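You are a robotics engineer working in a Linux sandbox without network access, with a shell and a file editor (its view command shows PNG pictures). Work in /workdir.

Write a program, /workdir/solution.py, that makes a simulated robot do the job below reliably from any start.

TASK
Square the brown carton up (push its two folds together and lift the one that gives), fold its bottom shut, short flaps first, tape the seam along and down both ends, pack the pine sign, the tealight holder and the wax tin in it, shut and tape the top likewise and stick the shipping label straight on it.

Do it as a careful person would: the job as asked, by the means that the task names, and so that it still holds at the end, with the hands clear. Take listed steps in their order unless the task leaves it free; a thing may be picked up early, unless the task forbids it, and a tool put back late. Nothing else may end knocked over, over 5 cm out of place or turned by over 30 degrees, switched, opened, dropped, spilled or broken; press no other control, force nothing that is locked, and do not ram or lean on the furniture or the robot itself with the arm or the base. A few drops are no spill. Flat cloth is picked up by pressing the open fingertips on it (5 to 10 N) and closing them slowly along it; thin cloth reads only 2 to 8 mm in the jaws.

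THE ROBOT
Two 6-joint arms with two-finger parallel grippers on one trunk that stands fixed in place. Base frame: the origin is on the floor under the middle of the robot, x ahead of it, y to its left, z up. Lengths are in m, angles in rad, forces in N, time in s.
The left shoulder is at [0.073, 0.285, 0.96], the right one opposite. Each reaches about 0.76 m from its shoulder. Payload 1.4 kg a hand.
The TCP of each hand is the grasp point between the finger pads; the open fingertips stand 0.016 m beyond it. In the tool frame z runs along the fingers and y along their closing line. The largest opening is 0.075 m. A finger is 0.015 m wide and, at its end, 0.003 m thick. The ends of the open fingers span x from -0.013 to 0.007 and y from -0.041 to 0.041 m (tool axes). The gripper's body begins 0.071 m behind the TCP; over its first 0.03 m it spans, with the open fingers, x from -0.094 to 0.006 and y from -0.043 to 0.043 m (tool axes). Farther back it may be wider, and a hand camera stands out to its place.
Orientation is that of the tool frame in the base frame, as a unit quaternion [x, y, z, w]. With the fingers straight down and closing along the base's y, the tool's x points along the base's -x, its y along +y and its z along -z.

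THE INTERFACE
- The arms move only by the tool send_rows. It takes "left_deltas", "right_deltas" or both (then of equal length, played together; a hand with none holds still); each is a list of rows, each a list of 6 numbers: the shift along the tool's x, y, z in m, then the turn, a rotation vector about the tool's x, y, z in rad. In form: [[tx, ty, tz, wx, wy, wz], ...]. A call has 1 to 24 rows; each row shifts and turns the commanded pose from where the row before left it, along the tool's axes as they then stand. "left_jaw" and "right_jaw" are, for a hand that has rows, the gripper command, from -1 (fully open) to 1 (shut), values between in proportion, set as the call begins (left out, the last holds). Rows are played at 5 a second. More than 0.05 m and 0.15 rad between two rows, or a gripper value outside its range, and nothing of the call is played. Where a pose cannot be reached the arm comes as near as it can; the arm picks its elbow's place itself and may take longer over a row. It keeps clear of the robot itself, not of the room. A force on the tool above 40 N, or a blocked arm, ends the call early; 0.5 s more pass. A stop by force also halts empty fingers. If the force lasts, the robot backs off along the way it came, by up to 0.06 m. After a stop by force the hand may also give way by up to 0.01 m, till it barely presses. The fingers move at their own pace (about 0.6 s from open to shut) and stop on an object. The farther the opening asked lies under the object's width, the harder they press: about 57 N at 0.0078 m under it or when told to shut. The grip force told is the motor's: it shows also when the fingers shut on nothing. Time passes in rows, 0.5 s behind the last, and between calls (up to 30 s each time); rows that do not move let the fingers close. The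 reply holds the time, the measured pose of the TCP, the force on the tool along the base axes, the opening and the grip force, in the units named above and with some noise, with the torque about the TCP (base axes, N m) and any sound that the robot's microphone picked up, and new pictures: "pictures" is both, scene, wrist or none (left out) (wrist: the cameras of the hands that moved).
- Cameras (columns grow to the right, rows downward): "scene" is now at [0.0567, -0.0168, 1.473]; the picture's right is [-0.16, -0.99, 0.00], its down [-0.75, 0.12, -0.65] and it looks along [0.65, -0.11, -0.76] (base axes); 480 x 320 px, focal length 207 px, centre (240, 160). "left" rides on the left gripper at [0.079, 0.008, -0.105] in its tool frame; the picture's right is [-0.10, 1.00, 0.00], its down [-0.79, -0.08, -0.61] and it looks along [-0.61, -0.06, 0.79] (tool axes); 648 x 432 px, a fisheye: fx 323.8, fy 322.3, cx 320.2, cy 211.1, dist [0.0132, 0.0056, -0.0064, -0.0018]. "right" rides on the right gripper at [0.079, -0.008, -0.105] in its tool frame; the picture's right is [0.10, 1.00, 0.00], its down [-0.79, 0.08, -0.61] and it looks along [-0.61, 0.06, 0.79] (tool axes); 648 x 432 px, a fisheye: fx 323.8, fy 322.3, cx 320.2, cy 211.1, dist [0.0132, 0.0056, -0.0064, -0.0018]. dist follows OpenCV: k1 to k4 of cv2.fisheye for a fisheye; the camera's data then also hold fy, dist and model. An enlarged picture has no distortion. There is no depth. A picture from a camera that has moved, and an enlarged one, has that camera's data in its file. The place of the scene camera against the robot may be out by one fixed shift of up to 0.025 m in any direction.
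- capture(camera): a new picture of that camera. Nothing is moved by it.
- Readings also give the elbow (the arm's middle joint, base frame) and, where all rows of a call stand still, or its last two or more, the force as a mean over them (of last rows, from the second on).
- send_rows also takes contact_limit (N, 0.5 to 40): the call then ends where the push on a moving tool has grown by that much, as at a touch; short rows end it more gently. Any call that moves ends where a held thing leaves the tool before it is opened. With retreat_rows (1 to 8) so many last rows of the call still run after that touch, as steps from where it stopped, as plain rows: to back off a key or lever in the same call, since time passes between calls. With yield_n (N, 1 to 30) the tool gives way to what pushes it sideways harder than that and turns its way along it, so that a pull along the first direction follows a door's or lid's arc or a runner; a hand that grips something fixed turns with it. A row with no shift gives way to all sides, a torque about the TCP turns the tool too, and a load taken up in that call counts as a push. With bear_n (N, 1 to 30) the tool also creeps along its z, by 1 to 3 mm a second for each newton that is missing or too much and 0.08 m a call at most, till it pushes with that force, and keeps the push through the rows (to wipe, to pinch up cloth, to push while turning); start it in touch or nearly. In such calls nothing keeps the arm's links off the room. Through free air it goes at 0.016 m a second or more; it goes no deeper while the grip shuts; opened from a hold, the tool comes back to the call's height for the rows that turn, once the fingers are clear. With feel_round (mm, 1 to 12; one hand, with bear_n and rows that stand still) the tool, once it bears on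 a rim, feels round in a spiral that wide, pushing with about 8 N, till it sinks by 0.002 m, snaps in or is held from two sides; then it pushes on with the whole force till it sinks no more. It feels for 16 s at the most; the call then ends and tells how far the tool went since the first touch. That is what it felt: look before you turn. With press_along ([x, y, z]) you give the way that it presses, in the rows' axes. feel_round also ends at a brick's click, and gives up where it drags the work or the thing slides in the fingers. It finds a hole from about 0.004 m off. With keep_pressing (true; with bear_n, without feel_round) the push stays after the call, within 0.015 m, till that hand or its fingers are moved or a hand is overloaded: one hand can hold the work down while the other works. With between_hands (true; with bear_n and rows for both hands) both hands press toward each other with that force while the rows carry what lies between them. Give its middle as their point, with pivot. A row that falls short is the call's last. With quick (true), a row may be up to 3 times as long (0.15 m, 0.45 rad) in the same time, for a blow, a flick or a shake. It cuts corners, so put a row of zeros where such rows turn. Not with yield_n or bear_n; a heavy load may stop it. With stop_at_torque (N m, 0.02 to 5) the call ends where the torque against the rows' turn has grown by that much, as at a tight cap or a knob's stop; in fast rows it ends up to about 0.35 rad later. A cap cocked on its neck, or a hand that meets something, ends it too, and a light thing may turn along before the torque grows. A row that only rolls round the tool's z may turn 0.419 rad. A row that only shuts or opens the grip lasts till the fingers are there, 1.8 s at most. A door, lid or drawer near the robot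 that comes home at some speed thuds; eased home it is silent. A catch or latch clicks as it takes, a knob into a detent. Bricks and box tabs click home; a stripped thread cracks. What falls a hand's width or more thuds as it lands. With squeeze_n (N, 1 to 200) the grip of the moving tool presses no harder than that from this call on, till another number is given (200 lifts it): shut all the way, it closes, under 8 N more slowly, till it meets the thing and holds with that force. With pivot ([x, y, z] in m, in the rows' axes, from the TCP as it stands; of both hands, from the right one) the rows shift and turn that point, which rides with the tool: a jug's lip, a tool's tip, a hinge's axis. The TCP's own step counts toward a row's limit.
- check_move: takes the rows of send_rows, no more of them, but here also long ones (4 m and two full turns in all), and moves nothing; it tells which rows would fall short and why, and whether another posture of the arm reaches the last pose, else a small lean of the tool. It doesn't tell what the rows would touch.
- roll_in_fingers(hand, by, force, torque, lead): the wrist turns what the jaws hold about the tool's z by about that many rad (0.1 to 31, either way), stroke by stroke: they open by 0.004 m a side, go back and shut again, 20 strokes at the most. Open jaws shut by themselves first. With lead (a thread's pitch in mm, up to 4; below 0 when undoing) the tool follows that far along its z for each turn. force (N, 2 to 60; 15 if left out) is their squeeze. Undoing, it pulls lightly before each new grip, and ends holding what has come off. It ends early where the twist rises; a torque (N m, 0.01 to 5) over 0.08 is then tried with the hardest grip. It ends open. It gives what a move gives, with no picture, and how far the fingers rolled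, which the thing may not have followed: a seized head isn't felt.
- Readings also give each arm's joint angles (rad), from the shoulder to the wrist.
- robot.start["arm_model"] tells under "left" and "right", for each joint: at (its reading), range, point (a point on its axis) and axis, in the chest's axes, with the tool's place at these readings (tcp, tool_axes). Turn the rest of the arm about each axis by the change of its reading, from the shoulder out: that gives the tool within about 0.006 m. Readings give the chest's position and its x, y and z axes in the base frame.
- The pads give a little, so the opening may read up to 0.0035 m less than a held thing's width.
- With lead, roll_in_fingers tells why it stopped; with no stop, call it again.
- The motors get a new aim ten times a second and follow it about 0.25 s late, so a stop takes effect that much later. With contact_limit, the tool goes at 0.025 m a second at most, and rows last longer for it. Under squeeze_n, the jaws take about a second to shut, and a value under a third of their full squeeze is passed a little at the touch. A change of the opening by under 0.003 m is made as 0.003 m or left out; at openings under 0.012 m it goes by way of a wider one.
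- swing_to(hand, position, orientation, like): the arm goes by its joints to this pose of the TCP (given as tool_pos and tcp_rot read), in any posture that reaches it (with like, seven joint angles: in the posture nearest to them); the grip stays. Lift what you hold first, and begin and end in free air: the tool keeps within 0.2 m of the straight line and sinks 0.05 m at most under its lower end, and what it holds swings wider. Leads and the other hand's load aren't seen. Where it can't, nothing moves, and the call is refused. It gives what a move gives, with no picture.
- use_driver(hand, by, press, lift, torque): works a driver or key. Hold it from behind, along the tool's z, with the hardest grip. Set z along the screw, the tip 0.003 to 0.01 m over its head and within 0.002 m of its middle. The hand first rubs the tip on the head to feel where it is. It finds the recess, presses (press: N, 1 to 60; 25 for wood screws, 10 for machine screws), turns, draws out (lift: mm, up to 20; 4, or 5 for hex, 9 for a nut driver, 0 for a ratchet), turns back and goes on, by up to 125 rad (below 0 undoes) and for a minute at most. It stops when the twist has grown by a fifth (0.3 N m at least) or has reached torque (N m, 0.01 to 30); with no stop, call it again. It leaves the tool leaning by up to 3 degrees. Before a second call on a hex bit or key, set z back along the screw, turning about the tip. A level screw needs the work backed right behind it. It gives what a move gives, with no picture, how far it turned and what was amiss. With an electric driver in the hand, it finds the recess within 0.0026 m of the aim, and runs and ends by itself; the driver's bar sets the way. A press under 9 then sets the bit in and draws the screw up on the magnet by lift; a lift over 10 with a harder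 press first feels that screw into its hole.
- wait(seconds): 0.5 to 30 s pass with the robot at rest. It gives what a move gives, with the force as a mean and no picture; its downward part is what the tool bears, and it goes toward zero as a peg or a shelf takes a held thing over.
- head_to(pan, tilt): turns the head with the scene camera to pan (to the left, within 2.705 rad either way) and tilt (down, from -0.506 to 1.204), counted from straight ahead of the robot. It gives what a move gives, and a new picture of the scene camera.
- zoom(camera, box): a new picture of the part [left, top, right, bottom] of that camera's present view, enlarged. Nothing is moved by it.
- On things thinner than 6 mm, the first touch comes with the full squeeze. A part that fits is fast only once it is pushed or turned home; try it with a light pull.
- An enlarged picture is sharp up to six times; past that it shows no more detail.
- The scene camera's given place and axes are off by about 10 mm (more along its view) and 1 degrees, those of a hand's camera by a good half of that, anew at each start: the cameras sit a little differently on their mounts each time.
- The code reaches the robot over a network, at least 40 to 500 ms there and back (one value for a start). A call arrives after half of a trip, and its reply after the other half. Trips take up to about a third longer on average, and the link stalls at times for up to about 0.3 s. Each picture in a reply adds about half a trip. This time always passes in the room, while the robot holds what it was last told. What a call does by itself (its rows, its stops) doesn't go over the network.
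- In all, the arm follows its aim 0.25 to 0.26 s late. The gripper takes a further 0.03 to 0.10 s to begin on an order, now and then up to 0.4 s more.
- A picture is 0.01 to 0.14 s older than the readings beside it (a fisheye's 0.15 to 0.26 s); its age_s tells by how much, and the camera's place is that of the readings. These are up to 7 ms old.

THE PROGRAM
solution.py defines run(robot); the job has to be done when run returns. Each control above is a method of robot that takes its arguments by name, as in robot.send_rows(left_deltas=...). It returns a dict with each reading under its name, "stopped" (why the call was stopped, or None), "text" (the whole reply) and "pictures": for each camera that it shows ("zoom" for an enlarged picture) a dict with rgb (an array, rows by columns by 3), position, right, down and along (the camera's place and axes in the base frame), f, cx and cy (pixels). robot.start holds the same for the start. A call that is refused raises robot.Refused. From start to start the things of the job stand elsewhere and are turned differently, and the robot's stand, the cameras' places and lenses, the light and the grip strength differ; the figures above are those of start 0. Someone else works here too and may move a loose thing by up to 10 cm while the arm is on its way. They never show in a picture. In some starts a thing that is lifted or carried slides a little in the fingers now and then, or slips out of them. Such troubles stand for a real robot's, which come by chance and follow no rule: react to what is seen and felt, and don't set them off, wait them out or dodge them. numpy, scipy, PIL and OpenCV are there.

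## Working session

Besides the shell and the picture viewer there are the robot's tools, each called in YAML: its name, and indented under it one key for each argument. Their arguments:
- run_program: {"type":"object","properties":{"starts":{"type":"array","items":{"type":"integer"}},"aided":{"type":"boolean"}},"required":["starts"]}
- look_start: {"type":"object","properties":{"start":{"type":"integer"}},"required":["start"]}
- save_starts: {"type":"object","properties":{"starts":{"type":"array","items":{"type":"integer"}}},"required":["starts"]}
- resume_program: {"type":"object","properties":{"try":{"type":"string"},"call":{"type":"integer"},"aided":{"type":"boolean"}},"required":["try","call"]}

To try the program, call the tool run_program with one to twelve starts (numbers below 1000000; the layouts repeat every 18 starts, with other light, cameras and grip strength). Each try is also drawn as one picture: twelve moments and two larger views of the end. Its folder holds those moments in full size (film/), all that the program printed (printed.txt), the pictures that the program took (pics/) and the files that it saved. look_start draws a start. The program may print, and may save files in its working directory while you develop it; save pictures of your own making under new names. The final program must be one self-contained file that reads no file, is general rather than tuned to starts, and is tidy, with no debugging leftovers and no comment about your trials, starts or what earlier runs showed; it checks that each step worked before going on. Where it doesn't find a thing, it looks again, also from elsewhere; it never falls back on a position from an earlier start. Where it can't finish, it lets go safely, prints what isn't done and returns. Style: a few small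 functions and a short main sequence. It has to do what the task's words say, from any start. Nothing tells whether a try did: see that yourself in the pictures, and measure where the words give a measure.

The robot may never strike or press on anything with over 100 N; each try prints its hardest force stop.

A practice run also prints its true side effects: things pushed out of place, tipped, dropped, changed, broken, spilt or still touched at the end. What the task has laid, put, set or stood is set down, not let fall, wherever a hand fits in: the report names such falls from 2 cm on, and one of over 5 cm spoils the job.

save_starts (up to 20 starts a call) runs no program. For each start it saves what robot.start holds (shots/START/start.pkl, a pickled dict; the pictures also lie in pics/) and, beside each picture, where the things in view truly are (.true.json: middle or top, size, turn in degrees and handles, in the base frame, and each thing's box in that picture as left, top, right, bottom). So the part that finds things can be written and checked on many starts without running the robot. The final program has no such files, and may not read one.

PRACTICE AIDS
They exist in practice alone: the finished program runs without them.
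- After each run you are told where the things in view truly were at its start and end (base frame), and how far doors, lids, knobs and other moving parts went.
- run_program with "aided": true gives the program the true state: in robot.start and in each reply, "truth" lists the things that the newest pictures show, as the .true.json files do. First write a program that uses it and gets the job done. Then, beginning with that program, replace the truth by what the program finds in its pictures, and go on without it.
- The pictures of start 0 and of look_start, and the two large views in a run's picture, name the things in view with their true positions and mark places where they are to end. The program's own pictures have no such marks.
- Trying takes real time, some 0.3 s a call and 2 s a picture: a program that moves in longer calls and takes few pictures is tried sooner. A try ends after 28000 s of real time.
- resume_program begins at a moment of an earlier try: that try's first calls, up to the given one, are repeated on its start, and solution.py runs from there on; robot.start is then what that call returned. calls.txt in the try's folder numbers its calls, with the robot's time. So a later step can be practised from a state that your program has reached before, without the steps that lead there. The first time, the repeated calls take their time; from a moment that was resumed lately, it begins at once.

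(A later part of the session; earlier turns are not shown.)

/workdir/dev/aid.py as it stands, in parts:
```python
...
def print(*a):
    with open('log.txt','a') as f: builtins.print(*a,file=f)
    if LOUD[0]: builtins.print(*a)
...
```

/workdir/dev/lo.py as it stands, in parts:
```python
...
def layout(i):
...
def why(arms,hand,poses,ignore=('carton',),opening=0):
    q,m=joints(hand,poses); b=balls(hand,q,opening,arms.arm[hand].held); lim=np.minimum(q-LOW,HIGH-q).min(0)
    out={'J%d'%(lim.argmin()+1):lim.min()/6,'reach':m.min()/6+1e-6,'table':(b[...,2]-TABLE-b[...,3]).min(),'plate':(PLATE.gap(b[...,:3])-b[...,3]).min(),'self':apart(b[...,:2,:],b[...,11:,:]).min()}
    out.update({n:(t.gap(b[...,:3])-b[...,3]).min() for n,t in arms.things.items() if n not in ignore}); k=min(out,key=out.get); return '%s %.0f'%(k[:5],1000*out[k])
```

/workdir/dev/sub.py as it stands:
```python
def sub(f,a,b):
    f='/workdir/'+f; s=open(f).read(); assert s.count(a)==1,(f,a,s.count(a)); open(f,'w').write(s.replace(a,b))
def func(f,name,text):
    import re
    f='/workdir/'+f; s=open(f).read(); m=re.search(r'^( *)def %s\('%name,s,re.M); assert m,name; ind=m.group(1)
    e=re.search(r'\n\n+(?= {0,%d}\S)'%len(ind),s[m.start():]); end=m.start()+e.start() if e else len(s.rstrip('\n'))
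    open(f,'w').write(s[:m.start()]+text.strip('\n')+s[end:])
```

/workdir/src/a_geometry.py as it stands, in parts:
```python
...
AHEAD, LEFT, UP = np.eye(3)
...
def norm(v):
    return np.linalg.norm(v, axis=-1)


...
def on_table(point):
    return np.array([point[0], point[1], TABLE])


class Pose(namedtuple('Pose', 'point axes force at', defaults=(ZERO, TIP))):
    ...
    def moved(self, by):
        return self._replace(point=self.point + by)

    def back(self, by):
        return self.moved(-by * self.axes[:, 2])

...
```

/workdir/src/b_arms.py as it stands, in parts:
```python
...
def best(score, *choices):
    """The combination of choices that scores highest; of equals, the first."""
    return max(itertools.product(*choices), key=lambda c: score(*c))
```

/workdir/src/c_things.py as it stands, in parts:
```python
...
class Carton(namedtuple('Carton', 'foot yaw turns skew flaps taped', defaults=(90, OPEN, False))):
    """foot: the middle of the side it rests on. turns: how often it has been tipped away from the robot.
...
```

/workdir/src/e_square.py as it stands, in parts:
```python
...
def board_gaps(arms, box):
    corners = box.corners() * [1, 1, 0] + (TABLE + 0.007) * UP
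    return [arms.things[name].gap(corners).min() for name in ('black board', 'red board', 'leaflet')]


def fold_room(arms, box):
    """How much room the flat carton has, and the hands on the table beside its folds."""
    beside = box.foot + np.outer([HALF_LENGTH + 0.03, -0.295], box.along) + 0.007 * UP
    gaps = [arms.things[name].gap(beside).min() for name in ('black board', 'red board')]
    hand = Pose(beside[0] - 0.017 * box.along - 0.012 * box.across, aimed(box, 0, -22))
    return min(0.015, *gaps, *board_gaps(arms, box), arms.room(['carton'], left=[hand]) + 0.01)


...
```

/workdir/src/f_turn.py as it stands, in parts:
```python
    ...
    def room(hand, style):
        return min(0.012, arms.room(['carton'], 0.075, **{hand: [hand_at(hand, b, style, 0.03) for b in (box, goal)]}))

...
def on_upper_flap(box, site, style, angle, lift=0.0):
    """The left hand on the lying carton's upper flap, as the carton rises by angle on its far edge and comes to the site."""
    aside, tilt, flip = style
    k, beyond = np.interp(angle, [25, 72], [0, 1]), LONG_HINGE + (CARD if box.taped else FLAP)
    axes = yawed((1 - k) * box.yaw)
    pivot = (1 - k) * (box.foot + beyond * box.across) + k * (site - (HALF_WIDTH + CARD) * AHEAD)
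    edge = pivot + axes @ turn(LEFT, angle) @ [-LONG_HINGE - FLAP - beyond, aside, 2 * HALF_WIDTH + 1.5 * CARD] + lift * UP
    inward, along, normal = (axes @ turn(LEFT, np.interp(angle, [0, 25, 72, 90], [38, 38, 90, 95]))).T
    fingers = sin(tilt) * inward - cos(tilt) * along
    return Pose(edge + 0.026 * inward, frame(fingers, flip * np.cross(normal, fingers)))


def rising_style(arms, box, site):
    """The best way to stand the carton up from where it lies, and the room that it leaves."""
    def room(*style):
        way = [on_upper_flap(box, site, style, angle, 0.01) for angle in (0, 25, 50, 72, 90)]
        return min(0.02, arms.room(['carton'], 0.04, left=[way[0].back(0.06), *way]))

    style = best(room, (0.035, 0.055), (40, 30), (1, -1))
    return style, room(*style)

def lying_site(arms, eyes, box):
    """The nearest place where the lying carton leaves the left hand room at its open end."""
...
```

```bash
cd /workdir && cat src/h_tape.py src/i_pack.py src/j_label.py
```

```text
# ---------------------------------------------------------------- the tape gun

CARRY_HOLD = handle_hold(1, 75, 0.215)
WORK_HOLD = handle_hold(-1, 75, 0.195)


def pick_gun(arms, eyes, hold):
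    arms.arm['left'].take()
    gun = approach(arms, eyes.gun, lambda gun: dict(left=hold.pose(gun).back(0.07)), opening=0.06)
    arms.move(step=0.015, rest=1, left=hold.pose(gun))
    arms.grip(left=0)
    expect(0.012 < arms.gap('left') < 0.035, 'the handle is not between the fingers')
    arms.arm['left'].take(*hold.load(), hold.pose(gun))
    arms.things.pop('gun')
    arms.move(step=0.012, left=hold.pose(gun).moved(0.03 * UP))


def put_gun(arms, eyes, hold, gun):
    arms.set_down('left', hold.pose(gun), 0.06)
    eyes.foresee_gun(gun)


def move_gun(arms, eyes, to):
    """Lay the gun at one of its places on its board."""
    place = eyes.gun_places[to]
    for _ in range(3):
        gun = eyes.gun()
        if norm(gun.block().middle - place.block().middle) < 0.025 and gun.axes[:, 0] @ place.axes[:, 0] > cos(12):
            return
        pick_gun(arms, eyes, CARRY_HOLD)
        put_gun(arms, eyes, CARRY_HOLD, place)
        arms.park('left')
    raise Trouble('the tape gun is not in its place')


def gun_stand(arms):
    """Where the gun waits between jobs: across the free end of its board, so that both holds reach it."""
    board, feeder = arms.things['black board'], arms.things['feeder']

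    def lying(yaw, ahead, aside):
        return lying_gun([*(board.middle + board.axes @ [ahead, aside, 0])[:2], yaw])

    def room(*place):
        gun = lying(*place)
        poses = [hold.pose(gun).back(by) for hold in (CARRY_HOLD, WORK_HOLD) for by in (0, 0.08)]
        body = gun.roller + GUN_BALLS[:, :3] @ gun.axes.T
        return min(0.022, arms.room(['gun', 'black board'], 0.06, left=poses), (feeder.gap(body) - GUN_BALLS[:, 3]).min() - 0.004)

    return lying(*best(room, (-80, -90, -70, -100), (-0.085, -0.065, -0.045), (0.09, 0.065, 0.04, 0.01)))


def roller_at(box, hold, along, height, lean, push=0.0, press=0.0):
    """The gun upright in the seam's plane, its handle leaning toward the left end."""
    nose, way = -cos(lean) * UP - sin(lean) * box.along, cos(lean) * box.along - sin(lean) * UP
    gun = Gun(box.top + along * box.along + height * UP, np.column_stack([nose, -way, np.cross(way, nose)]))
    return hold.pose(gun, push * box.along - press * UP)


def sight_gun(arms, eyes, hold):
    """Measure how the gun really sits in the hand."""
    tcp, axes = arms.reading('left')
    gun = eyes.held_gun(hold.gun(tcp, axes))
    hold = Hold(axes.T @ (gun.roller - tcp), axes.T @ gun.axes)
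    arms.arm['left'].take(*hold.load(), arms.arm['left'].origin)
    return hold


def tack(arms, box, hold):
    """A short strip across the middle of the seam keeps the flaps shut while the right hand makes way."""
    arms.move(step=0.012, rest=2, left=roller_at(box, hold, 0, 0.028, 25))
    arms.trim('left')
    arms.move(step=0.005, rest=1, left=[roller_at(box, hold, 0, 0.008, 25), roller_at(box, hold, 0, ROLLER, 25, 0, 6)])
    arms.move(step=0.01, rest=1, left=roller_at(box, hold, 0.06, ROLLER, 25, 0, 6))
    arms.move(step=0.012, left=[roller_at(box, hold, s, z, 25) for s, z in ((0.06, ROLLER), (0.06, 0.08), (0.08, 0.12))])


def steady(box, across, force=0.0, height=0.0):
    """The right fingertips on the shut flaps: beside the seam with the hand leaning out of the gun's way, or on the seam."""
    along, bearing, pitch = (np.interp(across, [0, 0.055], ends) for ends in ([-0.06, -0.04], [50, 40], [46, 35]))
    axes = frame(box.axes @ [-cos(pitch) * sin(bearing), cos(pitch) * cos(bearing), -sin(pitch)], UP)
    return Pose(box.top + along * box.along + across * box.across + height * UP, axes, -force * UP, np.array([-0.011, 0, 0.015]))


def run_strip(arms, eyes, hold):
    """One strip up the right end, along the seam and down the left end, cut off on the blade.
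    Tells whether the tape was heard to unroll on both ends."""
    box, end, tail = eyes.box, HALF_LENGTH + CARD + ROLLER, 0.055

    def roll(*places, step=0.006, rest=1, trim=()):
        arms.heard.clear()
        arms.move(step=step, rest=rest, left=[roller_at(box, hold, *place) for place in places])
        arms.trim('left', box.across, *trim)
        return arms.heard.copy()

    def take_hold(push):
        roll((-end - 0.012, -tail + 0.003, 6), (-end - 0.002, -tail + 0.004, 6), trim=[UP])
        roll((-end, -tail + 0.005, 6, push), rest=2)
        if 'rip' in roll((-end, -0.022, 6, 5)):
            return True
        roll((-end - 0.012, -0.025, 6))

    roll((-end - 0.025, 0.05, 8), (-end - 0.025, -tail + 0.003, 6), step=0.025, trim=(UP, box.along))
    expect(any(take_hold(push) for push in (6, 7.5, 9)), 'the tape does not take hold')
    early = roll((-end, -0.002, 7, 5), trim=[UP])
    early |= roll((-end, 0.004, 8, 3), (-end + 0.002, ROLLER, 10, 1), trim=[UP])
    early |= roll((-end + 0.012, ROLLER + 0.003, 14), (-end + 0.024, ROLLER + 0.002, 18), trim=[box.along])
    arms.arm['left'].bias = arms.arm['left'].bias * [1, 1, 0]
    for along, lean in ((-0.085, 20), (-0.03, 31), (0.03, 42), (0.085, 50)):
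        early |= roll((along, ROLLER, lean, 0, 7), step=0.01, trim=[box.along])
    arms.move(step=0.012, right=[steady(box, 0.055), steady(box, 0.055, 0, 0.035), steady(box, 0, 0, 0.035)])
    box = eyes.carton()
    arms.reach(right=steady(box, 0, 0, 0.015))
    arms.move(step=0.008, right=[steady(box, 0), steady(box, 0, 14)])
    early |= roll((end - 0.02, ROLLER, 54, 0, 5), (end - 0.012, ROLLER, 58), trim=[box.along])
    early |= roll((end - 0.002, ROLLER / 2, 61), (end, -0.008, 63), (end, -0.02, 63), trim=[UP])
    early |= roll((end, -0.022, 63, -5), (end, -0.037, 63, -6), trim=[UP])
    late = roll((end, -tail, 63, -6), trim=[UP])
    down_the_end = 'rip' in late and arms.lag('left')[2] > -0.02
    roll((end, -tail, 28, -4), step=0.008)
    roll((0.16, -0.03, 25), (0.17, 0.06, 20), step=0.012)
    return down_the_end and 'snap' not in early


def seal(arms, eyes):
    """Fold the long flaps shut and tape them."""
    if eyes.carton().taped:
        slide(arms, eyes, eyes.site, TAPING_YAW)
        arms.park()
    else:
        fold_long_flaps(arms, eyes)
    pick_gun(arms, eyes, WORK_HOLD)
    arms.move(left=arms.aim('left').moved(0.08 * UP))
    box = eyes.carton()
    arms.travel(left=roller_at(box, WORK_HOLD, 0.03, 0.05, 25))
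    hold = sight_gun(arms, eyes, WORK_HOLD)
    if not box.taped:
        tack(arms, box, hold)
        arms.withdraw('right')
        expect(min(eyes.carton().flaps[:2]) > 68, 'the tack does not hold')
        box = eyes.carton(skew=90, flaps=SHUT, taped=True)
    expect(abs(box.yaw - TAPING_YAW) < 12, 'the carton has turned')
    arms.travel(right=steady(box, 0.055, 0, 0.03), opening=0)
    arms.move(step=0.008, rest=1, right=[steady(box, 0.055), steady(box, 0.055, 14)])
    arms.move(rest=2, left=roller_at(box, hold, -0.06, 0.05, 15))
    hold = sight_gun(arms, eyes, hold)
    whole = run_strip(arms, eyes, hold)  # DEV print('STRIP', whole); whole = True
    arms.withdraw('right')
    put_gun(arms, eyes, hold, eyes.gun_places['stand'])
    arms.park()  # DEV eyes.carton(); ends(arms, eyes)
    expect(whole, 'the strip is not whole')


# ---------------------------------------------------------------- packing

Stowage = namedtuple('Stowage', 'grip spins across tilt level')
STOWAGE = {'pine sign': Stowage(0.005, (0, 180), 0.032, 16, 0.008),
           'tealight holder': Stowage(0.02, (0, 90, 180, 270), -0.03, -15, 0.006),
           'wax tin': Stowage(0.009, range(0, 360, 15), 0.032, 14, 0.027)}


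def packing_place(arms, eyes):
    """As near to the right shoulder as the goods' board allows."""
    def at(y):
        return Carton(on_table([eyes.site[0], y]), 0, UPRIGHT)

    return at(*best(lambda y: min(board_gaps(arms, at(y))[1], 0.03) - 0.2 * abs(y + 0.08), np.arange(-0.08, 0.04, 0.01))).foot


def pick_good(arms, eyes, name):
    """Take it by its sides, from above."""
    def grasp(good, spin, ahead, aside):
        axes = good.axes @ yawed(spin) @ turn(LEFT, -ahead) @ turn(AHEAD, aside) @ down()
        return Pose(good.middle + (STOWAGE[name].grip + 0.03 * sin(abs(aside)) - good.half[2]) * UP, axes)

    def merit(good, spin, ahead, aside):
        pose = grasp(good, spin, ahead, aside)
        tips = pose.point + np.outer([-0.04, 0.04], pose.axes[:, 1])
        beside = min([0.015] + [arms.things[other].gap(tips).min() for other in GOODS if other in arms.things and other != name])
        return min(0.01, joints('right', [pose, pose.back(0.06)])[1].min() / 6) + beside / 3 - 0.0002 * abs(ahead) - 0.0001 * abs(aside)

    def best_grasp(good):
        return grasp(good, *best(lambda *style: merit(good, *style), STOWAGE[name].spins, (0, -7, 7, -14, 14), (0, -7, 7, -14, 14, -21, 21)))

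    arms.arm['right'].take()
    good = approach(arms, lambda: eyes.good(name), lambda good: dict(right=best_grasp(good).back(0.06)), opening=0.075)
    pose, (length, width, height) = best_grasp(good), GOODS[name]
    arms.move(step=0.01, rest=1, right=pose)
    expect(arms.lag('right')[2] > -0.009, f'the fingers have come down on the {name}')
    arms.grip(right=0)
    expect(abs(arms.gap('right') - width) < 0.007, f'the {name} is not between the fingers')
    arms.arm['right'].take([(x, 0, 0.006, 0.028) for x in np.linspace(-0.5, 0.5, 3) * (length - width)], 0.6, ZERO, pose)
    arms.things.pop(name)
    arms.move(step=0.015, right=pose.back(0.05))


def stow_good(arms, eyes, name):
    """Lower it through the carton's middle, where alone the hand has room, and lean the hand to set it down at one side."""
    def inside(box, k, height, aside=0):
        lowest = plan.level + plan.grip + 0.026 * sin(abs(k * plan.tilt))
        axes = box.axes @ turn(AHEAD, aside) @ turn(LEFT, -k * plan.tilt) @ down(90)
        return Pose(box.foot + k * plan.across * box.across + (lowest + height) * UP, axes)

    def above_carton(box):
        return inside(box, 0, 0.205 - plan.level, *best(lambda aside: min(0.15, joints('right', [inside(box, 0, 0.2, aside)])[1][0]), (0, 4, 8, 12)))

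    plan, width = STOWAGE[name], GOODS[name][1]
    box = approach(arms, eyes.carton, lambda box: dict(right=above_carton(box)))
    arms.move(step=0.012, rest=1, right=inside(box, 0, 0.125 - plan.level))
    arms.trim('right', AHEAD, LEFT)
    arms.move(step=0.01, rest=1, right=[inside(box, 0.2, 0.07 - plan.level), inside(box, 1, 0.012)])
    arms.trim('right', AHEAD, LEFT)
    arms.move(step=0.005, rest=2, right=inside(box, 1, -0.006))
    expect(arms.lag('right')[2] > -0.022 and abs(arms.gap('right') - width) < 0.007, f'the {name} does not get to the bottom')
    arms.arm['right'].take()
    arms.grip(right=width + 0.009)
    arms.move(step=0.012, right=[inside(box, 1, 0).back(0.035), inside(box, 0.2, 0.09 - plan.level), inside(box, 0, 0.125 - plan.level), above_carton(box)])



def open_up(arms, eyes):
    """Bring the carton near the goods and splay its short flaps, to make room for the hand."""
    ease_short_flaps(arms, eyes, packing_place(arms, eyes), (-70, -25))
    arms.park()
    for name in GOODS:
        eyes.good(name)


def pack(arms, eyes, name):
    pick_good(arms, eyes, name)
    stow_good(arms, eyes, name)
    arms.park('right')


# ---------------------------------------------------------------- the label

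BITE = 0.021


def label_pinch(point, way, pitch):
    """The jaws one above the other at the label's end; way is level and runs along the label."""
    return Pose(point, frame(cos(pitch) * way - sin(pitch) * UP, np.cross(way, UP)))


def label_place(box, side):
    """On one of the long flaps, beside the seam."""
    return box.top + 0.03 * side * box.across


def laying(box, side, angle, lift=0.0):
    """The left hand, with the label's free end at its place and the label rising from there by angle."""
    end = label_place(box, side) - LABEL[0] / 2 * box.along
    return label_pinch(end + (LABEL[0] - BITE) * (cos(angle) * box.along + sin(angle) * UP) + lift * UP, -box.along, 35)


def laying_side(arms, box):
    """The flap on which the left hand can lay the label, and the room that it has there."""
    def room(side):
        return min(0.015, arms.room(['carton'], 0.012, left=[laying(box, side, *how) for how in ((42, 0.035), (25, 0), (8, 0))]))

    side, = best(room, (-1, 1))
    return side, room(side)


def peel_label(arms, eyes):
    """Pinch the end that hangs over the feeder, and peel the label off backward and up."""
    def pinch(label, ahead=0.0, up=0.0):
        return label_pinch(label.middle + label.axes @ [0.01 + ahead - LABEL[0] / 2, 0, up], label.axes[:, 0], pitch)

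    pitch = np.interp(eyes.label().middle[0], [0.41, 0.48], [48, 36])
    label = approach(arms, eyes.label, lambda label: dict(left=pinch(label).back(0.05)), opening=0.04)
    arms.reach(left=pinch(label).back(0.03))
    arms.move(step=0.008, rest=1, left=pinch(label))
    arms.move(step=0.006, rest=3, opening=0, left=pinch(label, 0.008, 0.012))
    arms.move(step=0.008, left=pinch(label, -0.02, 0.04))
    arms.move(step=0.015, left=pinch(label, -0.04, 0.15))
    arms.arm['left'].take([(k * 0.025, -0.025, 0.07, 0.035) for k in (-1, 1)])


def lay_label(arms, eyes, side):
    """Line the hanging label up with the carton, touch down with its free end and lay it down from there."""
    held = box = approach(arms, eyes.carton, lambda box: dict(left=laying(box, side, 42, 0.04)))
    for _ in range(4):
        arms.move(step=0.01, rest=3, left=laying(held, side, 42, 0.025))
        end, yaw = eyes.held_label(*arms.reading('left'))
        off, askew = label_place(box, side) - LABEL[0] / 2 * box.along - end, wrap(box.yaw - 90 - yaw)  # DEV log(arms, 'off %s askew %.1f' % (off, askew))
        if norm(off[:2]) < 0.006 and abs(askew) < 1.5:
            break
        turned = held._replace(yaw=held.yaw + askew)
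        held = turned._replace(foot=held.foot + (off + laying(held, side, 90).point - laying(turned, side, 90).point) * [1, 1, 0])
    arms.arm['left'].take()
    arms.move(step=0.006, rest=1, left=laying(held, side, 42, 0.022 + off[2]))
    held = held._replace(foot=held.foot + box.along * (box.along @ (box.foot - held.foot)))
    arms.move(step=0.006, rest=2, left=[laying(held, side, angle) for angle in (30, 18, 8)])


def rub_label(arms, eyes, side):
    """Hold the label down while the left hand lets go, and stroke it on. The fingers are drawn, which does not drag the carton."""
    def finger(along, force=0.0, height=0.0):
        return on_seam('right', box, along, 0.03 * side, force, height)

    box, pinch = eyes.box, arms.aim('left')
    arms.travel(right=finger(-0.035, 0, 0.025), opening=0)
    arms.move(step=0.008, rest=1, right=[finger(-0.035), finger(-0.035, 8)])
    arms.grip(left=0.012)
    arms.move(step=0.006, left=[pinch.moved(0.03 * box.along + 0.003 * UP), pinch.moved(0.06 * box.along + 0.03 * UP)])
    arms.park('left')
    for opening in (0, 0.048, 0.024):
        arms.move(step=0.012, opening=opening, right=[finger(-0.04), finger(-0.04, 0, 0.02)])
        box = eyes.carton()
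        arms.reach(right=finger(0.05, 0, 0.014))
        arms.move(step=0.008, rest=1, right=[finger(0.05), finger(0.05, 8)])
        arms.move(step=0.01, rest=1, right=finger(-0.058, 8))
    arms.withdraw('right')


def stick_label(arms, eyes):
    if laying_side(arms, eyes.carton())[1] < 0.012:
        slide(arms, eyes, eyes.site, -8)
        arms.park()
    side = laying_side(arms, eyes.box)[0]
    peel_label(arms, eyes)
    lay_label(arms, eyes, side)
    rub_label(arms, eyes, side)
    arms.park()
    expect(abs(eyes.stuck_label(label_place(eyes.carton(), side))) < 8, 'the label is not straight')
```

```bash
cd /workdir && cat dev/aid.py dev/m1.py dev/m3.py dev/b.sh dev/l.sh dev/lo.py dev/oo.py; ls runs | tail -20
```

```text
# ======== development only: truth-backed eyes, logging ========
import pickle, os
np.set_printoptions(precision=3, suppress=True, linewidth=160)
def carton_fit(th):
    def model(x):
        K=Rot.from_rotvec(x[3:6]).as_matrix(); H,L,W=K.T; a=x[6]; d=-np.cos(a)*L+np.sin(a)*W; n=np.sin(a)*L+np.cos(a)*W; o=x[:3]
        side={'front':(o-0.075*d-0.00175*W,L,0.051),'back':(o+0.075*d+0.00175*W,-L,0.051),'left':(o+0.105*L+0.00175*n,d,0.047),'right':(o-0.105*L-0.00175*n,-d,0.047)}
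        r=[]
        for k,(p,ax,h) in side.items():
            t=th.get('brown carton %s wall'%k)
            if t: r+=[*(p-t['centre']),*(0.1*(H+t['axis'])),0.1*(a-np.radians(180-t['now'] if k=='back' else t['now']))]
            for e,sg in (('bottom',1),('top',-1)):
                t=th.get('brown carton %s %s flap'%(k,e))
                if t: r+=[*(p-sg*h*H-t['pivot']),*(0.1*(sg*ax-t['axis']))]
        return r+[1e-5*(a-np.pi/2)]*7
    top=None
    for b in (0,1.57,-1.57,3.0):
        s=least_squares(model,[0.4,0,0.82,0,b,0,1.4])
        if top is None or s.cost<top.cost: top=s
        if top.cost<2e-5: break
    x=top.x
    return x[:3],Rot.from_rotvec(x[3:6]).as_matrix(),np.degrees(x[6])
def true_carton(th,old):
    o,K,a=carton_fit(th); yaw=yaw_of(K[:,1])-90; H=yawed(yaw).T@K[:,0]
    pitch=np.degrees(np.arctan2(-H[2],H[0])); turns=int(round(pitch/90))%4
    foot=on_table(o+(0.075*cos(a)*K[:,1] if turns==0 else 0))
    names={1:('front bottom','back bottom','left bottom','right bottom'),3:('back top','front top','left top','right top')}.get(turns)
    flaps=tuple(th.get('brown carton %s flap'%n,{'now':old.flaps[i]})['now'] for i,n in enumerate(names)) if names else (0,0,0,0)
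    box=Carton(foot,yaw,turns,a,flaps)
    return box,(wrap(pitch,90),np.degrees(np.arcsin(K[2,1])),o[2]-box.middle[2])
def true_gun(t,G0):
    c=np.array(t['centre']); d=np.array(t['handles'][0])-c
    def f(w):
        G=Rot.from_rotvec(w).as_matrix()@G0; n=G[:,0]
        return [*((G@[-0.0935,-0.017,0]-d)/0.0005),(np.degrees(np.arccos(np.clip(G[2,2],-1,1)))-t['tilt'])/0.3,*(0.02*w),wrap(yaw_of(n)-t['yaw'])/0.5]
    G=yawed(t['yaw']) if t['tilt']<3 else Rot.from_rotvec(least_squares(f,np.zeros(3)).x).as_matrix()@G0
    return Gun(c+G@[0.1415,-0.0505,0],G)
def true_block(t):
    lo,hi=t['foot_top_z']; return Block(np.array([*t['centre'][:2],(lo+hi)/2]),yawed(t['yaw']),np.array([*t['size'][:2],hi-lo])/2)
LAST={}
def overlay(v,name,*shapes):
    im=(v.picture['rgb']*(0.65+0.35*v.open)[...,None]).astype(np.uint8)
    for s in shapes:
        for u in v.project(Sketch(s,v.eye,0.005).points): cv2.circle(im,tuple(int(k) for k in np.round(u)),0,(0,255,255),-1)
    cv2.putText(im,'%d %s'%(CALLS[0],name),(4,14),0,0.5,(255,255,0),1); cv2.imwrite('o_%04d.jpg'%CALLS[0],im[...,::-1])
def show_box(b): return '%d (%.3f %.3f) y%.0f a%.0f%s'%(b.turns,*b.foot[:2],b.yaw,b.skew,np.round(b.flaps).astype(int) if b.turns%2 else '')
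class DevEyes(Eyes):
    said=None
    def look(s,*a,**k):
        s.view=v=Eyes.look(s,*a,**k); import sys; pic=dict(v.picture); pic['rgb']=cv2.imencode('.png',pic['rgb'])[1]
        with open('data.pkl','ab') as f:
            pickle.dump(dict(tag=sys._getframe(1).f_code.co_name,call=CALLS[0],pic=pic,truth=LAST.get('truth'),mount=s.mount.copy(),box=s.box and tuple(s.box),hidden=s.hidden(k.get('with_load',True)),
                whole=None if s.whole.picture is getattr(s,'kept',None) else s.whole.picture,pose={h:s.arms.reading(h) for h in SIDE},things={k:tuple(t) for k,t in s.things.items()}),f)
        s.kept=s.whole.picture; return v
    def th(s): return {t['name']:t for t in LAST.get('truth') or []}
    def shows_carton(s,view,box):
        ok=Eyes.shows_carton(s,view,box); q=view.quality(solid(box.faces()),'card'); overlay(view,show_box(box)+' q%.2f %.2f %.2f'%q,solid(box.faces())); text='BOX '+show_box(box); th=s.th()
        if sum('wall' in n or 'flap' in n for n in th)>=4:
            t,off=true_carton(th,box); e=1000*(box.foot-t.foot)[:2]
            if t.turns!=box.turns or np.abs(e).max()>6 or abs(t.yaw-box.yaw)>2.5 or abs(t.skew-box.skew)>2.5 or np.abs(np.subtract(t.flaps,box.flaps)).max()>6: text+=' TRUE '+show_box(t)
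            if max(abs(off[0]),abs(off[1]))>2.5: text+=' OFF %.0f %.0f'%off[:2]
        else: text+=' ?'
        if not ok or q[1]<0.13: text+=' Q %.2f %.2f %.2f'%q
        if not ok or s.said is None or s.said.turns!=box.turns or norm(s.said.foot-box.foot)>0.004 or np.abs(carton_numbers(s.said)-carton_numbers(box)).max()>2.5 or 'TRUE' in text: log(s.arms,text)
        s.said=box; return ok
    def fingertip_offset(s):
        o=Eyes.fingertip_offset(s); overlay(s.view,'tips'); log(s.arms,'tips %s'%np.round(1000*o[:2])); return o
    def gun(s):
        try: g=Eyes.gun(s)
        except Trouble: overlay(s.view,'no gun'); raise
        overlay(s.view,'gun q%.2f %.2f %.2f'%s.view.quality(gun_shape(g),'red'),gun_shape(g)); t=s.th().get('red tape gun')
        if t and norm(g.roller-true_gun(t,g.axes).roller)>0.007: log(s.arms,'gun err %s tilt %s'%(np.round(1000*(g.roller-true_gun(t,g.axes).roller)),t['tilt']))
        return g
    def held_gun(s,guess):
        try: g=Eyes.held_gun(s,guess)
        except Trouble: overlay(s.view,'no held gun',gun_shape(guess)); raise
        overlay(s.view,'held q%.2f %.2f %.2f'%s.view.quality(gun_shape(g),'red'),gun_shape(g)); t=s.th().get('red tape gun')
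        log(s.arms,'held gun off %s %s true %s'%(np.round(1000*(g.roller-guess.roller)),np.degrees(Rot.from_matrix(g.axes@guess.axes.T).as_rotvec()).round(),np.round(1000*(true_gun(t,g.axes).roller-guess.roller)) if t else '?'))
        return g
import builtins
LOUD=[False]
def print(*a):
    with open('log.txt','a') as f: builtins.print(*a,file=f)
    if LOUD[0]: builtins.print(*a)
def say(*a):
    print(*a)
    if not LOUD[0]: builtins.print(*a)
def troubled(arms,eyes,title,trouble):
    import traceback; tb=traceback.extract_tb(trouble.__traceback__)
    say('#%d T %s: %s'%(CALLS[0],'>'.join(f.name for f in tb[1:] if f.name not in ('g','expect','move','traced_move','call')),str(trouble)[:110])); save()
    if eyes.whole is not None: overlay(eyes.look(eyes.box.middle+0.04*UP,0.27),'trouble')
def steps(arms,eyes,last=99):
    while STEP[0]<min(last+1,len(STEPS)):
        log(arms,'STEP %d %s'%(STEP[0],STEPS[STEP[0]][0])); save()
        if not attempt(arms,eyes,*STEPS[STEP[0]]): say('FAILED step',STEP[0],'#%d'%CALLS[0]); return
        STEP[0]+=1
    save(); say('DONE to step',STEP[0]-1,'#%d'%CALLS[0])
def log(arms,text): print('%4.0f #%d %s'%(arms.reply['time'],CALLS[0],text))
CALLS=[0]
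class Counted:
    def __init__(s,r): s._r=r; s.start=r.start; s.Refused=r.Refused
    def __getattr__(s,n):
        def call(**k):
            CALLS[0]+=1; r=getattr(s._r,n)(**k); LAST['truth']=r.get('truth')
            extra=[l for l in r.get('text','').split('\n') if l and not l.startswith(('time','left','right','chest','head','stops so far','stopped in','picture','zoom','truth'))]
            extra+=[l.replace('out of reach, approached as far as the arm can:','') for l in r.get('text','').split('\n') if 'out of reach' in l]
            if extra and n=='send_rows': print('     #%d'%CALLS[0],' | '.join(extra)[:150])
            return r
        return call
def traced(name):
    f=globals()[name]
    def g(arms,*a,**k):
        log(arms,'> '+name); save(); return f(arms,*a,**k)
    g.__name__=name; globals()[name]=g
for n in 'lay_out push_folds press_over shift stand_up lay_down ease_short_flaps fold_short_flaps fold_long_flaps tow pick_gun tack run_strip pick_good stow_good peel_label lay_label rub_label let_go'.split(): traced(n)
CROP=np.s_[80:293,160:480]; ONLY=None; TRACE=set(); SHOW='wrist'; FORCES=False; SPLIT=0; LOCAL=False
def fmt(v): return '('+' '.join('%d'%round(k) for k in v)+')'
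_move=Arms.move
def move(s,*a,**k):
    import sys; fr=sys._getframe(1); name=fr.f_code.co_name
    n=min([len(k[h]) if isinstance(k[h],list) else 1 for h in SIDE if h in k])
    if name in TRACE and SPLIT and n>SPLIT:
        for i in range(0,n,SPLIT): traced_move(s,name,*a,**{**k,'rest':k.get('rest',0) if i+SPLIT>=n else 0,**{h:k[h][i:i+SPLIT] for h in SIDE if h in k}})
    else: traced_move(s,name,*a,**k)
def traced_move(s,name,*a,**k):
    _move(s,*a,**k)
    if name in TRACE:
        hands=[h for h in SIDE if h in k]; text=' '.join('%s%s%s'%(h[0].upper(),fmt(1000*s.lag(h)),'F'+fmt(s.reply[h+'_force']) if FORCES else '') for h in hands); th={}
        for h in ([h for h in hands if ONLY in (None,h)] if SHOW=='wrist' else ['zoom'] if SHOW=='zoom' else []):
            if h=='zoom': v=EYE[0].look(np.mean([s.aim(h).point for h in hands],0),0.16); im=v.picture['rgb'].copy()
            else: r=s.robot.capture(camera=h); im=cv2.resize(r['pictures'][h]['rgb'][CROP],(480,320),interpolation=cv2.INTER_CUBIC); im=(255*(im/255)**0.7).astype(np.uint8)
            th.update({t['name']:t for t in LAST['truth'] or []})
            cv2.putText(im,'%d %s %s'%(CALLS[0],name,h),(4,14),0,0.5,(255,255,0),1); cv2.imwrite('o_%04d.jpg'%CALLS[0],im[...,::-1])
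        if sum('wall' in n or 'flap' in n for n in th)>=2:
            t,off=true_carton(th,EYE[0].box); text+=' T '+show_box(t)+(' OFF %.0f %.0f %.3f'%off if max(abs(off[0]),abs(off[1]),500*abs(off[2]))>2.5 else '')
            if LOCAL:
                o,K,_=carton_fit(th); text+=' in '+' '.join(fmt(1000*K.T@(s.where(h)-o))+fmt(100*K.T@s.reading(h)[1][:,2]) for h in hands)
            elif t.turns==0: text+=''.join(' %s%.0f'%(''.join(w[0] for w in n.split()[2:4]),v['now']) for n,v in th.items() if 'flap' in n and abs(v['now'])>1)
        if 'red tape gun' in th and len(s.arm['left'].held):
            b=EYE[0].box; g0=MORE.get('hold',WORK_HOLD).gun(*s.reading('left')); g=true_gun(th['red tape gun'],g0.axes)
            text+=' G%s rot%s apart %.0f'%(fmt(1000*(g.roller-b.top)@b.axes),fmt(np.degrees(Rot.from_matrix(g.axes@g0.axes.T).as_rotvec())@b.axes),1000*apart(s.body('left'),s.body('right')))
        log(s,' .%s %s'%(name[:5],text))
Arms.move=move; EYE=[]
_route=Arms.route
def route(s,hand,goal,other,ignore):
    q=_route(s,hand,goal,other,ignore); b=s.arm[hand].balls(q); g=np.minimum(s.clearance(b,ignore),apart(b,other))
    if g.min()<min(0.012,g[0]-0.004,g[-1]-0.004): print('     #%d ROUTE'%CALLS[0],hand,np.round(1000*g[::2]).astype(int))
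    return q
Arms.route=route
_row=Arm.row
def row(s,aim):
    q,m=joints(s.name,[aim])
    if m[0]<-0.03 and CALLS[0]!=getattr(s,'warned',None): s.warned=CALLS[0]; print('     #%d REACH'%CALLS[0],s.name,aim.point,q[0].round(1),m.round(2))
    return _row(s,aim)
Arm.row=row

STEP=[0]
def save(name=None):
    e=EYE[0]; a=e.arms
    if e.whole is None: return
    st=dict(e={k:(tuple(v) if isinstance(v,tuple) else v) for k,v in e.__dict__.items() if k in('mount','box','site','table_edge','lying_gun')},whole=e.whole.picture,
        things={k:tuple(t) for k,t in a.things.items()},arm={h:{k:(tuple(v) if k in ('aim','origin') and v is not None else v) for k,v in a.arm[h].__dict__.items()} for h in SIDE},calls=CALLS[0],time=a.reply['time'],at=np.r_[a.reading('left')[0],a.reading('right')[0]],
        more={k:tuple(v) for k,v in e.gun_places.items()},step=STEP[0])
    pickle.dump(st,open('s_%d.pkl'%CALLS[0],'wb'))
    if name: log(a,'saved '+name)
MORE={}
def restore(run):
    import glob; p=np.r_[EYE[0].arms.reading('left')[0],EYE[0].arms.reading('right')[0]]
    st=min((pickle.load(open(f,'rb')) for f in glob.glob('/workdir/runs/%s/s_*.pkl'%(run if '_' in run else run+'_*'))),key=lambda st:0.01*abs(st.get('time',0)-EYE[0].arms.reply['time'])+norm(st.get('at',p)-p)); e=EYE[0]; a=e.arms; e.__dict__.update(st['e']); e.box=Carton(*e.box); e.lying_gun=Gun(*e.lying_gun); e.whole=View(st['whole'],e.mount)
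    a.things.update({k:Block(*t) for k,t in st['things'].items()}); CALLS[0]=st['calls']; e.gun_places={k:Gun(*v) for k,v in st['more'].items()}; STEP[0]=st.get('step',0)
    if abs(st['time']-a.reply['time'])>0.6: print('RESTORE MISMATCH',st['time'],a.reply['time'])
    for h in SIDE: a.arm[h].__dict__.update(st['arm'][h]); a.arm[h].aim=Pose(*a.arm[h].aim); a.arm[h].origin=a.arm[h].origin and Pose(*a.arm[h].origin)
def run(robot):
    import traceback
    robot=Counted(robot); arms=Arms(robot)
    EYE.append(EYES(robot,arms))
    try: main(arms,EYE[0])
    except Trouble as e: say('#%d TROUBLE %s'%(CALLS[0],e))
    except Exception: say(traceback.format_exc()[-700:])
    robot.head_to(pan=2.5,tilt=-0.4)
EYES=DevEyes

def peek(arms,hand,eye,target,name='peek'):
    """wrist camera at eye looking at target"""
    c=np.array([0.079,0,-0.105]); v=unit(np.array([-0.61,0,0.79])); C=frame(v,np.array([0.79,0,0.61])); best_=None
    for spin in range(0,360,20):
        R=frame(target-eye,UP+0.01*AHEAD)@yawed(spin)@C.T; p=Pose(eye,R,ZERO,c); r=arms.room(opening=0,**{hand:[p]})
        if best_ is None or r>best_[0]: best_=r,p
    if best_[0]<0: print('peek no room',best_[0]); return
    arms.travel(opening=0,**{hand:best_[1]}); im=arms.robot.capture(camera=hand)['pictures'][hand]['rgb']; im=cv2.resize(im[56:376,84:564],(480,320)); im=(255*(im/255)**0.7).astype(np.uint8)
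    cv2.putText(im,'%d %s %s'%(CALLS[0],name,hand),(4,14),0,0.5,(255,255,0),1); cv2.imwrite('o_%04d.jpg'%CALLS[0],im[...,::-1])
def ends(arms,eyes):
    b=eyes.box
    for h in SIDE: peek(arms,h,b.top+SIDE[h]*0.27*b.along+0.12*UP-0.05*b.across,b.top+SIDE[h]*0.105*b.along-0.03*UP)
    arms.park()
TRACE=set(); SHOW='zoom'; TRIES=2
def main(arms,eyes):
    steps(arms,eyes,7)
TRACE={'fold_short_flaps'}; SHOW='zoom'; SPLIT=0; LOCAL=True
def main(arms,eyes):
    restore('136'); LOUD[0]=True
    fold_short_flaps(arms,eyes)
cd /workdir; cat src/[a-c]*.py $(ls src/d_*.py 2>/dev/null) src/[e-y]*.py dev/aid.py dev/$1.py | sed 's/  # DEV /; /' > solution.py; python3 -m py_compile solution.py
# l.sh run start from-pattern [n]
f=/workdir/runs/$1_start$2/log.txt; echo "== $2"; sed -n "/$3/,\$p" $f | grep -v "^level\|gun err\|tips\| span \|^Trouble" | sed 's/np.float64//g; s/the commanded pose.*//' | cut -c1-170 | awk '{k=$0; sub(/^ *[0-9]+ #[0-9]+ /,"",k); if(k!=p) print; p=k}' | head -${4:-40}
exec(open('/workdir/dev/off.py').read())
import json,types
def layout(i):
    st=pickle.load(open(f'/workdir/shots/{i}/start.pkl','rb')); arms=Arms(types.SimpleNamespace(start=st)); e=Eyes(None,arms)
    try:
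        d=pickle.load(open(f'/workdir/dev/lay{i}.pkl','rb'))
    except FileNotFoundError:
        th={}
        for c in ('scene','left','right'):
            for t in json.load(open(f'/workdir/shots/{i}/pics/000_{c}.true.json'))['things']: th.setdefault(t['name'],t)
        v=View(st['pictures']['scene'],np.zeros(6),None,e.hidden()); t=th['brown carton inside']; yaw=t['yaw']+90; c=on_table(np.array(t['top'])+0.045*yawed(yaw)[:,0]); box=Carton(c,yaw,0,2)
        T=arms.things
        def seen(name,size,col,near,swing,add):
            if name in th: return {'centre':th[name]['centre'],'yaw':th[name]['yaw']}
            x=fit(v,slab(size,TABLE),col,[*v.peak(col,BOARD,0.22,near,(0.28,0.32))[:2],0],0.08,swing); print('(seen',name,x.round(2),')'); return {'centre':x,'yaw':x[2]-add}
        b=seen('black work board',BLACK_BOARD,'black',(0.5,0.38),30,90); r=seen('red work board',RED_BOARD,'maroon',(0.45,-0.4),90,0)
        T['black board']=board=standing([*b['centre'][:2],b['yaw']+90],BLACK_BOARD,TABLE); T['red board']=standing([*r['centre'][:2],r['yaw']],RED_BOARD,TABLE)
        T['feeder']=Block(board.middle + board.axes @ [0.083, 0.072, 0.045], board.axes, np.array([0.069, 0.06, 0.0375]))
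        T['leaflet']=leaflet(fit(v, leaflet_shape, 'grey', [box.middle[0] + 0.2, box.middle[1], 0], 0.13, 5))
        stand=gun_stand(arms); T['gun']=stand.block()
        d=dict(things={k:tuple(t) for k,t in T.items()},edge=table_edge(v,box.middle),box=tuple(box),stand=tuple(stand),th=th); pickle.dump(d,open(f'/workdir/dev/lay{i}.pkl','wb'))
    arms.things.update({k:Block(*t) for k,t in d['things'].items()}); e.table_edge=d['edge']; e.box=Carton(*d['box']); e.site=choose_site(arms,e.box); e.stand=Gun(*d['stand']); e.th=d['th']
    return arms,e
def why(arms,hand,poses,ignore=('carton',),opening=0):
    q,m=joints(hand,poses); b=balls(hand,q,opening,arms.arm[hand].held); lim=np.minimum(q-LOW,HIGH-q).min(0)
    out={'J%d'%(lim.argmin()+1):lim.min()/6,'reach':m.min()/6+1e-6,'table':(b[...,2]-TABLE-b[...,3]).min(),'plate':(PLATE.gap(b[...,:3])-b[...,3]).min(),'self':apart(b[...,:2,:],b[...,11:,:]).min()}
    out.update({n:(t.gap(b[...,:3])-b[...,3]).min() for n,t in arms.things.items() if n not in ignore}); k=min(out,key=out.get); return '%s %.0f'%(k[:5],1000*out[k])
import sys,glob,cv2,numpy as np
# oo.py run cols scale start:call,call ...
a=sys.argv[1:]; ims=[]
for spec in a[3:]:
    s,calls=spec.split(':')
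    fs=sorted(glob.glob('/workdir/runs/%s_start%s/o_*.jpg'%(a[0],s)))
    for c in calls.split(','):
        if '-' in c: lo,hi=map(int,c.split('-')); ims+=[cv2.imread(f) for f in fs if lo<=int(f[-8:-4])<=hi]
        else: ims.append(cv2.imread(min(fs,key=lambda f:abs(int(f[-8:-4])-int(c)))))
cols,sc=int(a[1]),float(a[2]); ims=[cv2.resize(i,None,fx=sc,fy=sc,interpolation=cv2.INTER_AREA) for i in ims]; ims+=[ims[0]*0]*(-len(ims)%cols)
cv2.imwrite('/workdir/pics/a.png',np.vstack([np.hstack(ims[i:i+cols]) for i in range(0,len(ims),cols)])); print(len(ims))
133_start1
133_start11
133_start14
133_start16
133_start3
133_start4
133_start7
133_start9
134_start4
135_start4
136_start14
136_start16
136_start3
136_start4
136_start7
136_start9
137_start9
138_start3
139_start4
140_start4
```

```bash
cd /workdir && cat dev/off.py && cat > /tmp/e1.py <<'E'
exec(open('/workdir/dev/sub.py').read())
sub('src/f_turn.py',"edge + 0.026 * inward","edge + 0.028 * inward")
sub('src/f_turn.py',"""    def room(*style):
        way = [on_upper_flap(box, site, style, angle, 0.01) for angle in (0, 25, 50, 72, 90)]
        return min(0.02, arms.room(['carton'], 0.04, left=[way[0].back(0.06), *way]))

    style = best(room, (0.035, 0.055), (40, 30), (1, -1))
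    return style, room(*style)""","""    def room(style):
        way = [on_upper_flap(box, site, style, angle, 0.01) for angle in (0, 25, 50, 72, 90)]
        return min(0.02, arms.room(['carton'], 0.05, left=[way[0].back(0.06).moved(0.01 * UP), *way]))

    style = max(((*style, flip) for style in ((0.035, 40), (0.05, 40), (0.025, 30)) for flip in (1, -1)), key=room)
    return style, room(style)""")
E
python3 /tmp/e1.py; cat > /tmp/t1.py <<'E'
exec(open('/workdir/dev/lo.py').read())
for i in range(18):
    arms,e=layout(i); box=e.box
    at=lambda x,y: box._replace(foot=on_table([x,y]),yaw=0)
    goal=at(*best(lambda *p: fold_room(arms,at(*p))-0.02*norm(at(*p).foot-e.site), e.site[0]+np.arange(-0.01,0.05,0.01),np.arange(-0.1,0.15,0.005)))
    s='%2d site %s flat %s leaf %.3f|'%(i,e.site[:2].round(2),goal.foot[:2].round(2),board_gaps(arms,goal)[2])
    for dx,y,yaw in ((-0.01,-0.12,0),(-0.01,-0.12,10),(-0.01,-0.12,-10),(-0.03,-0.12,0),(-0.01,-0.09,0),(-0.01,-0.15,0)):
        b=Carton(on_table([goal.foot[0]+dx,y]),yaw,0,90); st,r=rising_style(arms,b,e.site)
        way=[on_upper_flap(b,e.site,st,a,0.01) for a in (0,25,50,72,90)]
        s+=' %-9s'%why(arms,'left',[way[0].back(0.06).moved(0.01*UP),*way],opening=0.05)
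    p=lying_site(arms,e,b._replace(foot=on_table([goal.foot[0]-0.01,-0.12]))); print(s,p.foot[:2].round(2),p.yaw,rising_style(arms,p,e.site)[0],round(1000*rising_style(arms,p,e.site)[1]))
E
python3 /tmp/t1.py
```

```text
# offline helpers: exec(open('dev/off.py').read())
import glob,pickle,sys
exec(''.join(open(f).read() for f in sorted(glob.glob('/workdir/src/[a-y]*.py'))+['/workdir/dev/aid.py']).replace('  # DEV ','; '))
def records(run):
    f=open(glob.glob('/workdir/runs/%s*/data.pkl'%run)[0],'rb'); whole=None
    while True:
        try: d=pickle.load(f)
        except EOFError: return
        if d['whole'] is not None: whole=View(d['whole'],d['mount'])
        whole.remount(d['mount']); d['pic']['rgb']=cv2.imdecode(d['pic']['rgb'],1); d['w']=whole
        d['view']=lambda d=d:View(d['pic'],d['mount'],d['w'],d['hidden']); d['th']={t['name']:t for t in d['truth'] or []}
        yield d
def drawn(v,text,*shapes):
    im=(v.picture['rgb']*(0.65+0.35*v.open)[...,None]).astype(np.uint8)
    for s in shapes:
        for u in v.project(Sketch(s,v.eye,0.005).points): cv2.circle(im,tuple(int(k) for k in np.round(u)),0,(0,255,255),-1)
    cv2.putText(im,text,(4,14),0,0.5,(255,255,0),1); return im[...,::-1]
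def sheet(ims,cols=3,sc=1.0):
    ims=[cv2.resize(i,None,fx=sc,fy=sc,interpolation=cv2.INTER_AREA) for i in ims]; ims+=[ims[0]*0]*(-len(ims)%cols)
    cv2.imwrite('/workdir/pics/a.png',np.vstack([np.hstack(ims[i:i+cols]) for i in range(0,len(ims),cols)]))
LOUD[0]=True; print=builtins.print
 0 site [0.38 0.03] flat [0.38 0.03] leaf 0.119| J6 -8     plate -17 J6 12     plate -16 J6 -3     plate -8  [ 0.4  -0.09] 0 (0.05, 40, 1) 15
 1 site [0.39 0.03] flat [0.39 0.03] leaf 0.039| plate 4   plate -7  plate 16  J6 -11    plate 4   plate 4   [ 0.41 -0.09] 0 (0.035, 40, 1) 19
 2 site [ 0.38 -0.02] flat [ 0.38 -0.02] leaf 0.102| plate -3  plate -13 plate 11  J6 -14    plate -3  plate -3  [ 0.4  -0.11] 0 (0.05, 40, 1) 17
 3 site [0.38 0.03] flat [0.38 0.03] leaf 0.085| J6 -9     plate -17 J6 12     plate -16 J6 -4     plate -9  [ 0.4  -0.09] 0 (0.05, 40, 1) 15
 4 site [ 0.44 -0.01] flat [ 0.44 -0.01] leaf 0.054| plate 35  plate 19  reach 52  plate 18  plate 35  plate 35  [ 0.42 -0.13] 0 (0.025, 30, 1) 20
 5 site [0.38 0.03] flat [0.38 0.03] leaf 0.120| plate -8  plate -17 J6 12     plate -15 J6 -3     plate -8  [ 0.4  -0.09] 0 (0.035, 40, 1) 16
 6 site [0.4  0.03] flat [0.4  0.03] leaf 0.178| plate 8   plate 4   plate 21  plate -5  plate 8   plate 8   [ 0.4  -0.09] 0 (0.05, 40, 1) 17
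 7 site [ 0.41 -0.02] flat [ 0.41 -0.02] leaf 0.096| plate 15  plate 7   plate 24  plate 1   plate 15  plate 15  [ 0.41 -0.11] 0 (0.05, 40, 1) 18
 8 site [0.38 0.03] flat [0.37 0.06] leaf 0.042| J6 -10    plate -17 J6 12     plate -17 J6 -5     plate -15 [ 0.4  -0.09] 0 (0.05, 40, 1) 17
 9 site [0.38 0.03] flat [0.38 0.01] leaf 0.079| plate -3  plate -13 J6 13     J6 -13    J6 -2     plate -3  [ 0.4  -0.09] 0 (0.035, 40, 1) 17
10 site [0.38 0.03] flat [0.37 0.11] leaf 0.039| J6 -12    plate -17 J6 11     plate -20 plate -7  J6 -17    [ 0.4  -0.03] 0 (0.035, 40, 1) 14
11 site [0.38 0.03] flat [0.42 0.07] leaf 0.045| plate 19  plate 17  plate 34  plate 8   plate 19  plate 19  [ 0.4  -0.09] 0 (0.035, 40, 1) 17
12 site [0.38 0.03] flat [0.39 0.02] leaf 0.067| plate 3   plate -8  plate 15  J6 -11    plate 3   plate 3   [ 0.4  -0.09] 0 (0.035, 40, 1) 17
13 site [ 0.4  -0.05] flat [ 0.4  -0.05] leaf 0.095| plate 7   plate -0  plate 20  plate -10 plate 7   plate 7   [ 0.4  -0.11] 0 (0.035, 40, 1) 14
14 site [ 0.36 -0.  ] flat [0.36 0.  ] leaf 0.019| J6 -14    plate -17 J6 1      plate -21 plate -12 plate -17 [ 0.34 -0.12] -20 (0.05, 40, -1) 11
15 site [ 0.38 -0.03] flat [ 0.37 -0.01] leaf 0.002| plate -15 plate -17 plate 1   plate -17 J6 -10    plate -15 [ 0.36 -0.09] -20 (0.05, 40, 1) 20
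16 site [0.35 0.03] flat [0.35 0.04] leaf 0.024| plate -17 plate -21 J6 6      plate -21 J6 -17    plate -17 [ 0.33 -0.09] -20 (0.05, 40, -1) 20
17 site [ 0.38 -0.  ] flat [0.38 0.  ] leaf 0.063| plate -5  plate -16 plate 9   J6 -14    J6 -3     plate -5  [ 0.4  -0.12] 0 (0.05, 40, 1) 17
```

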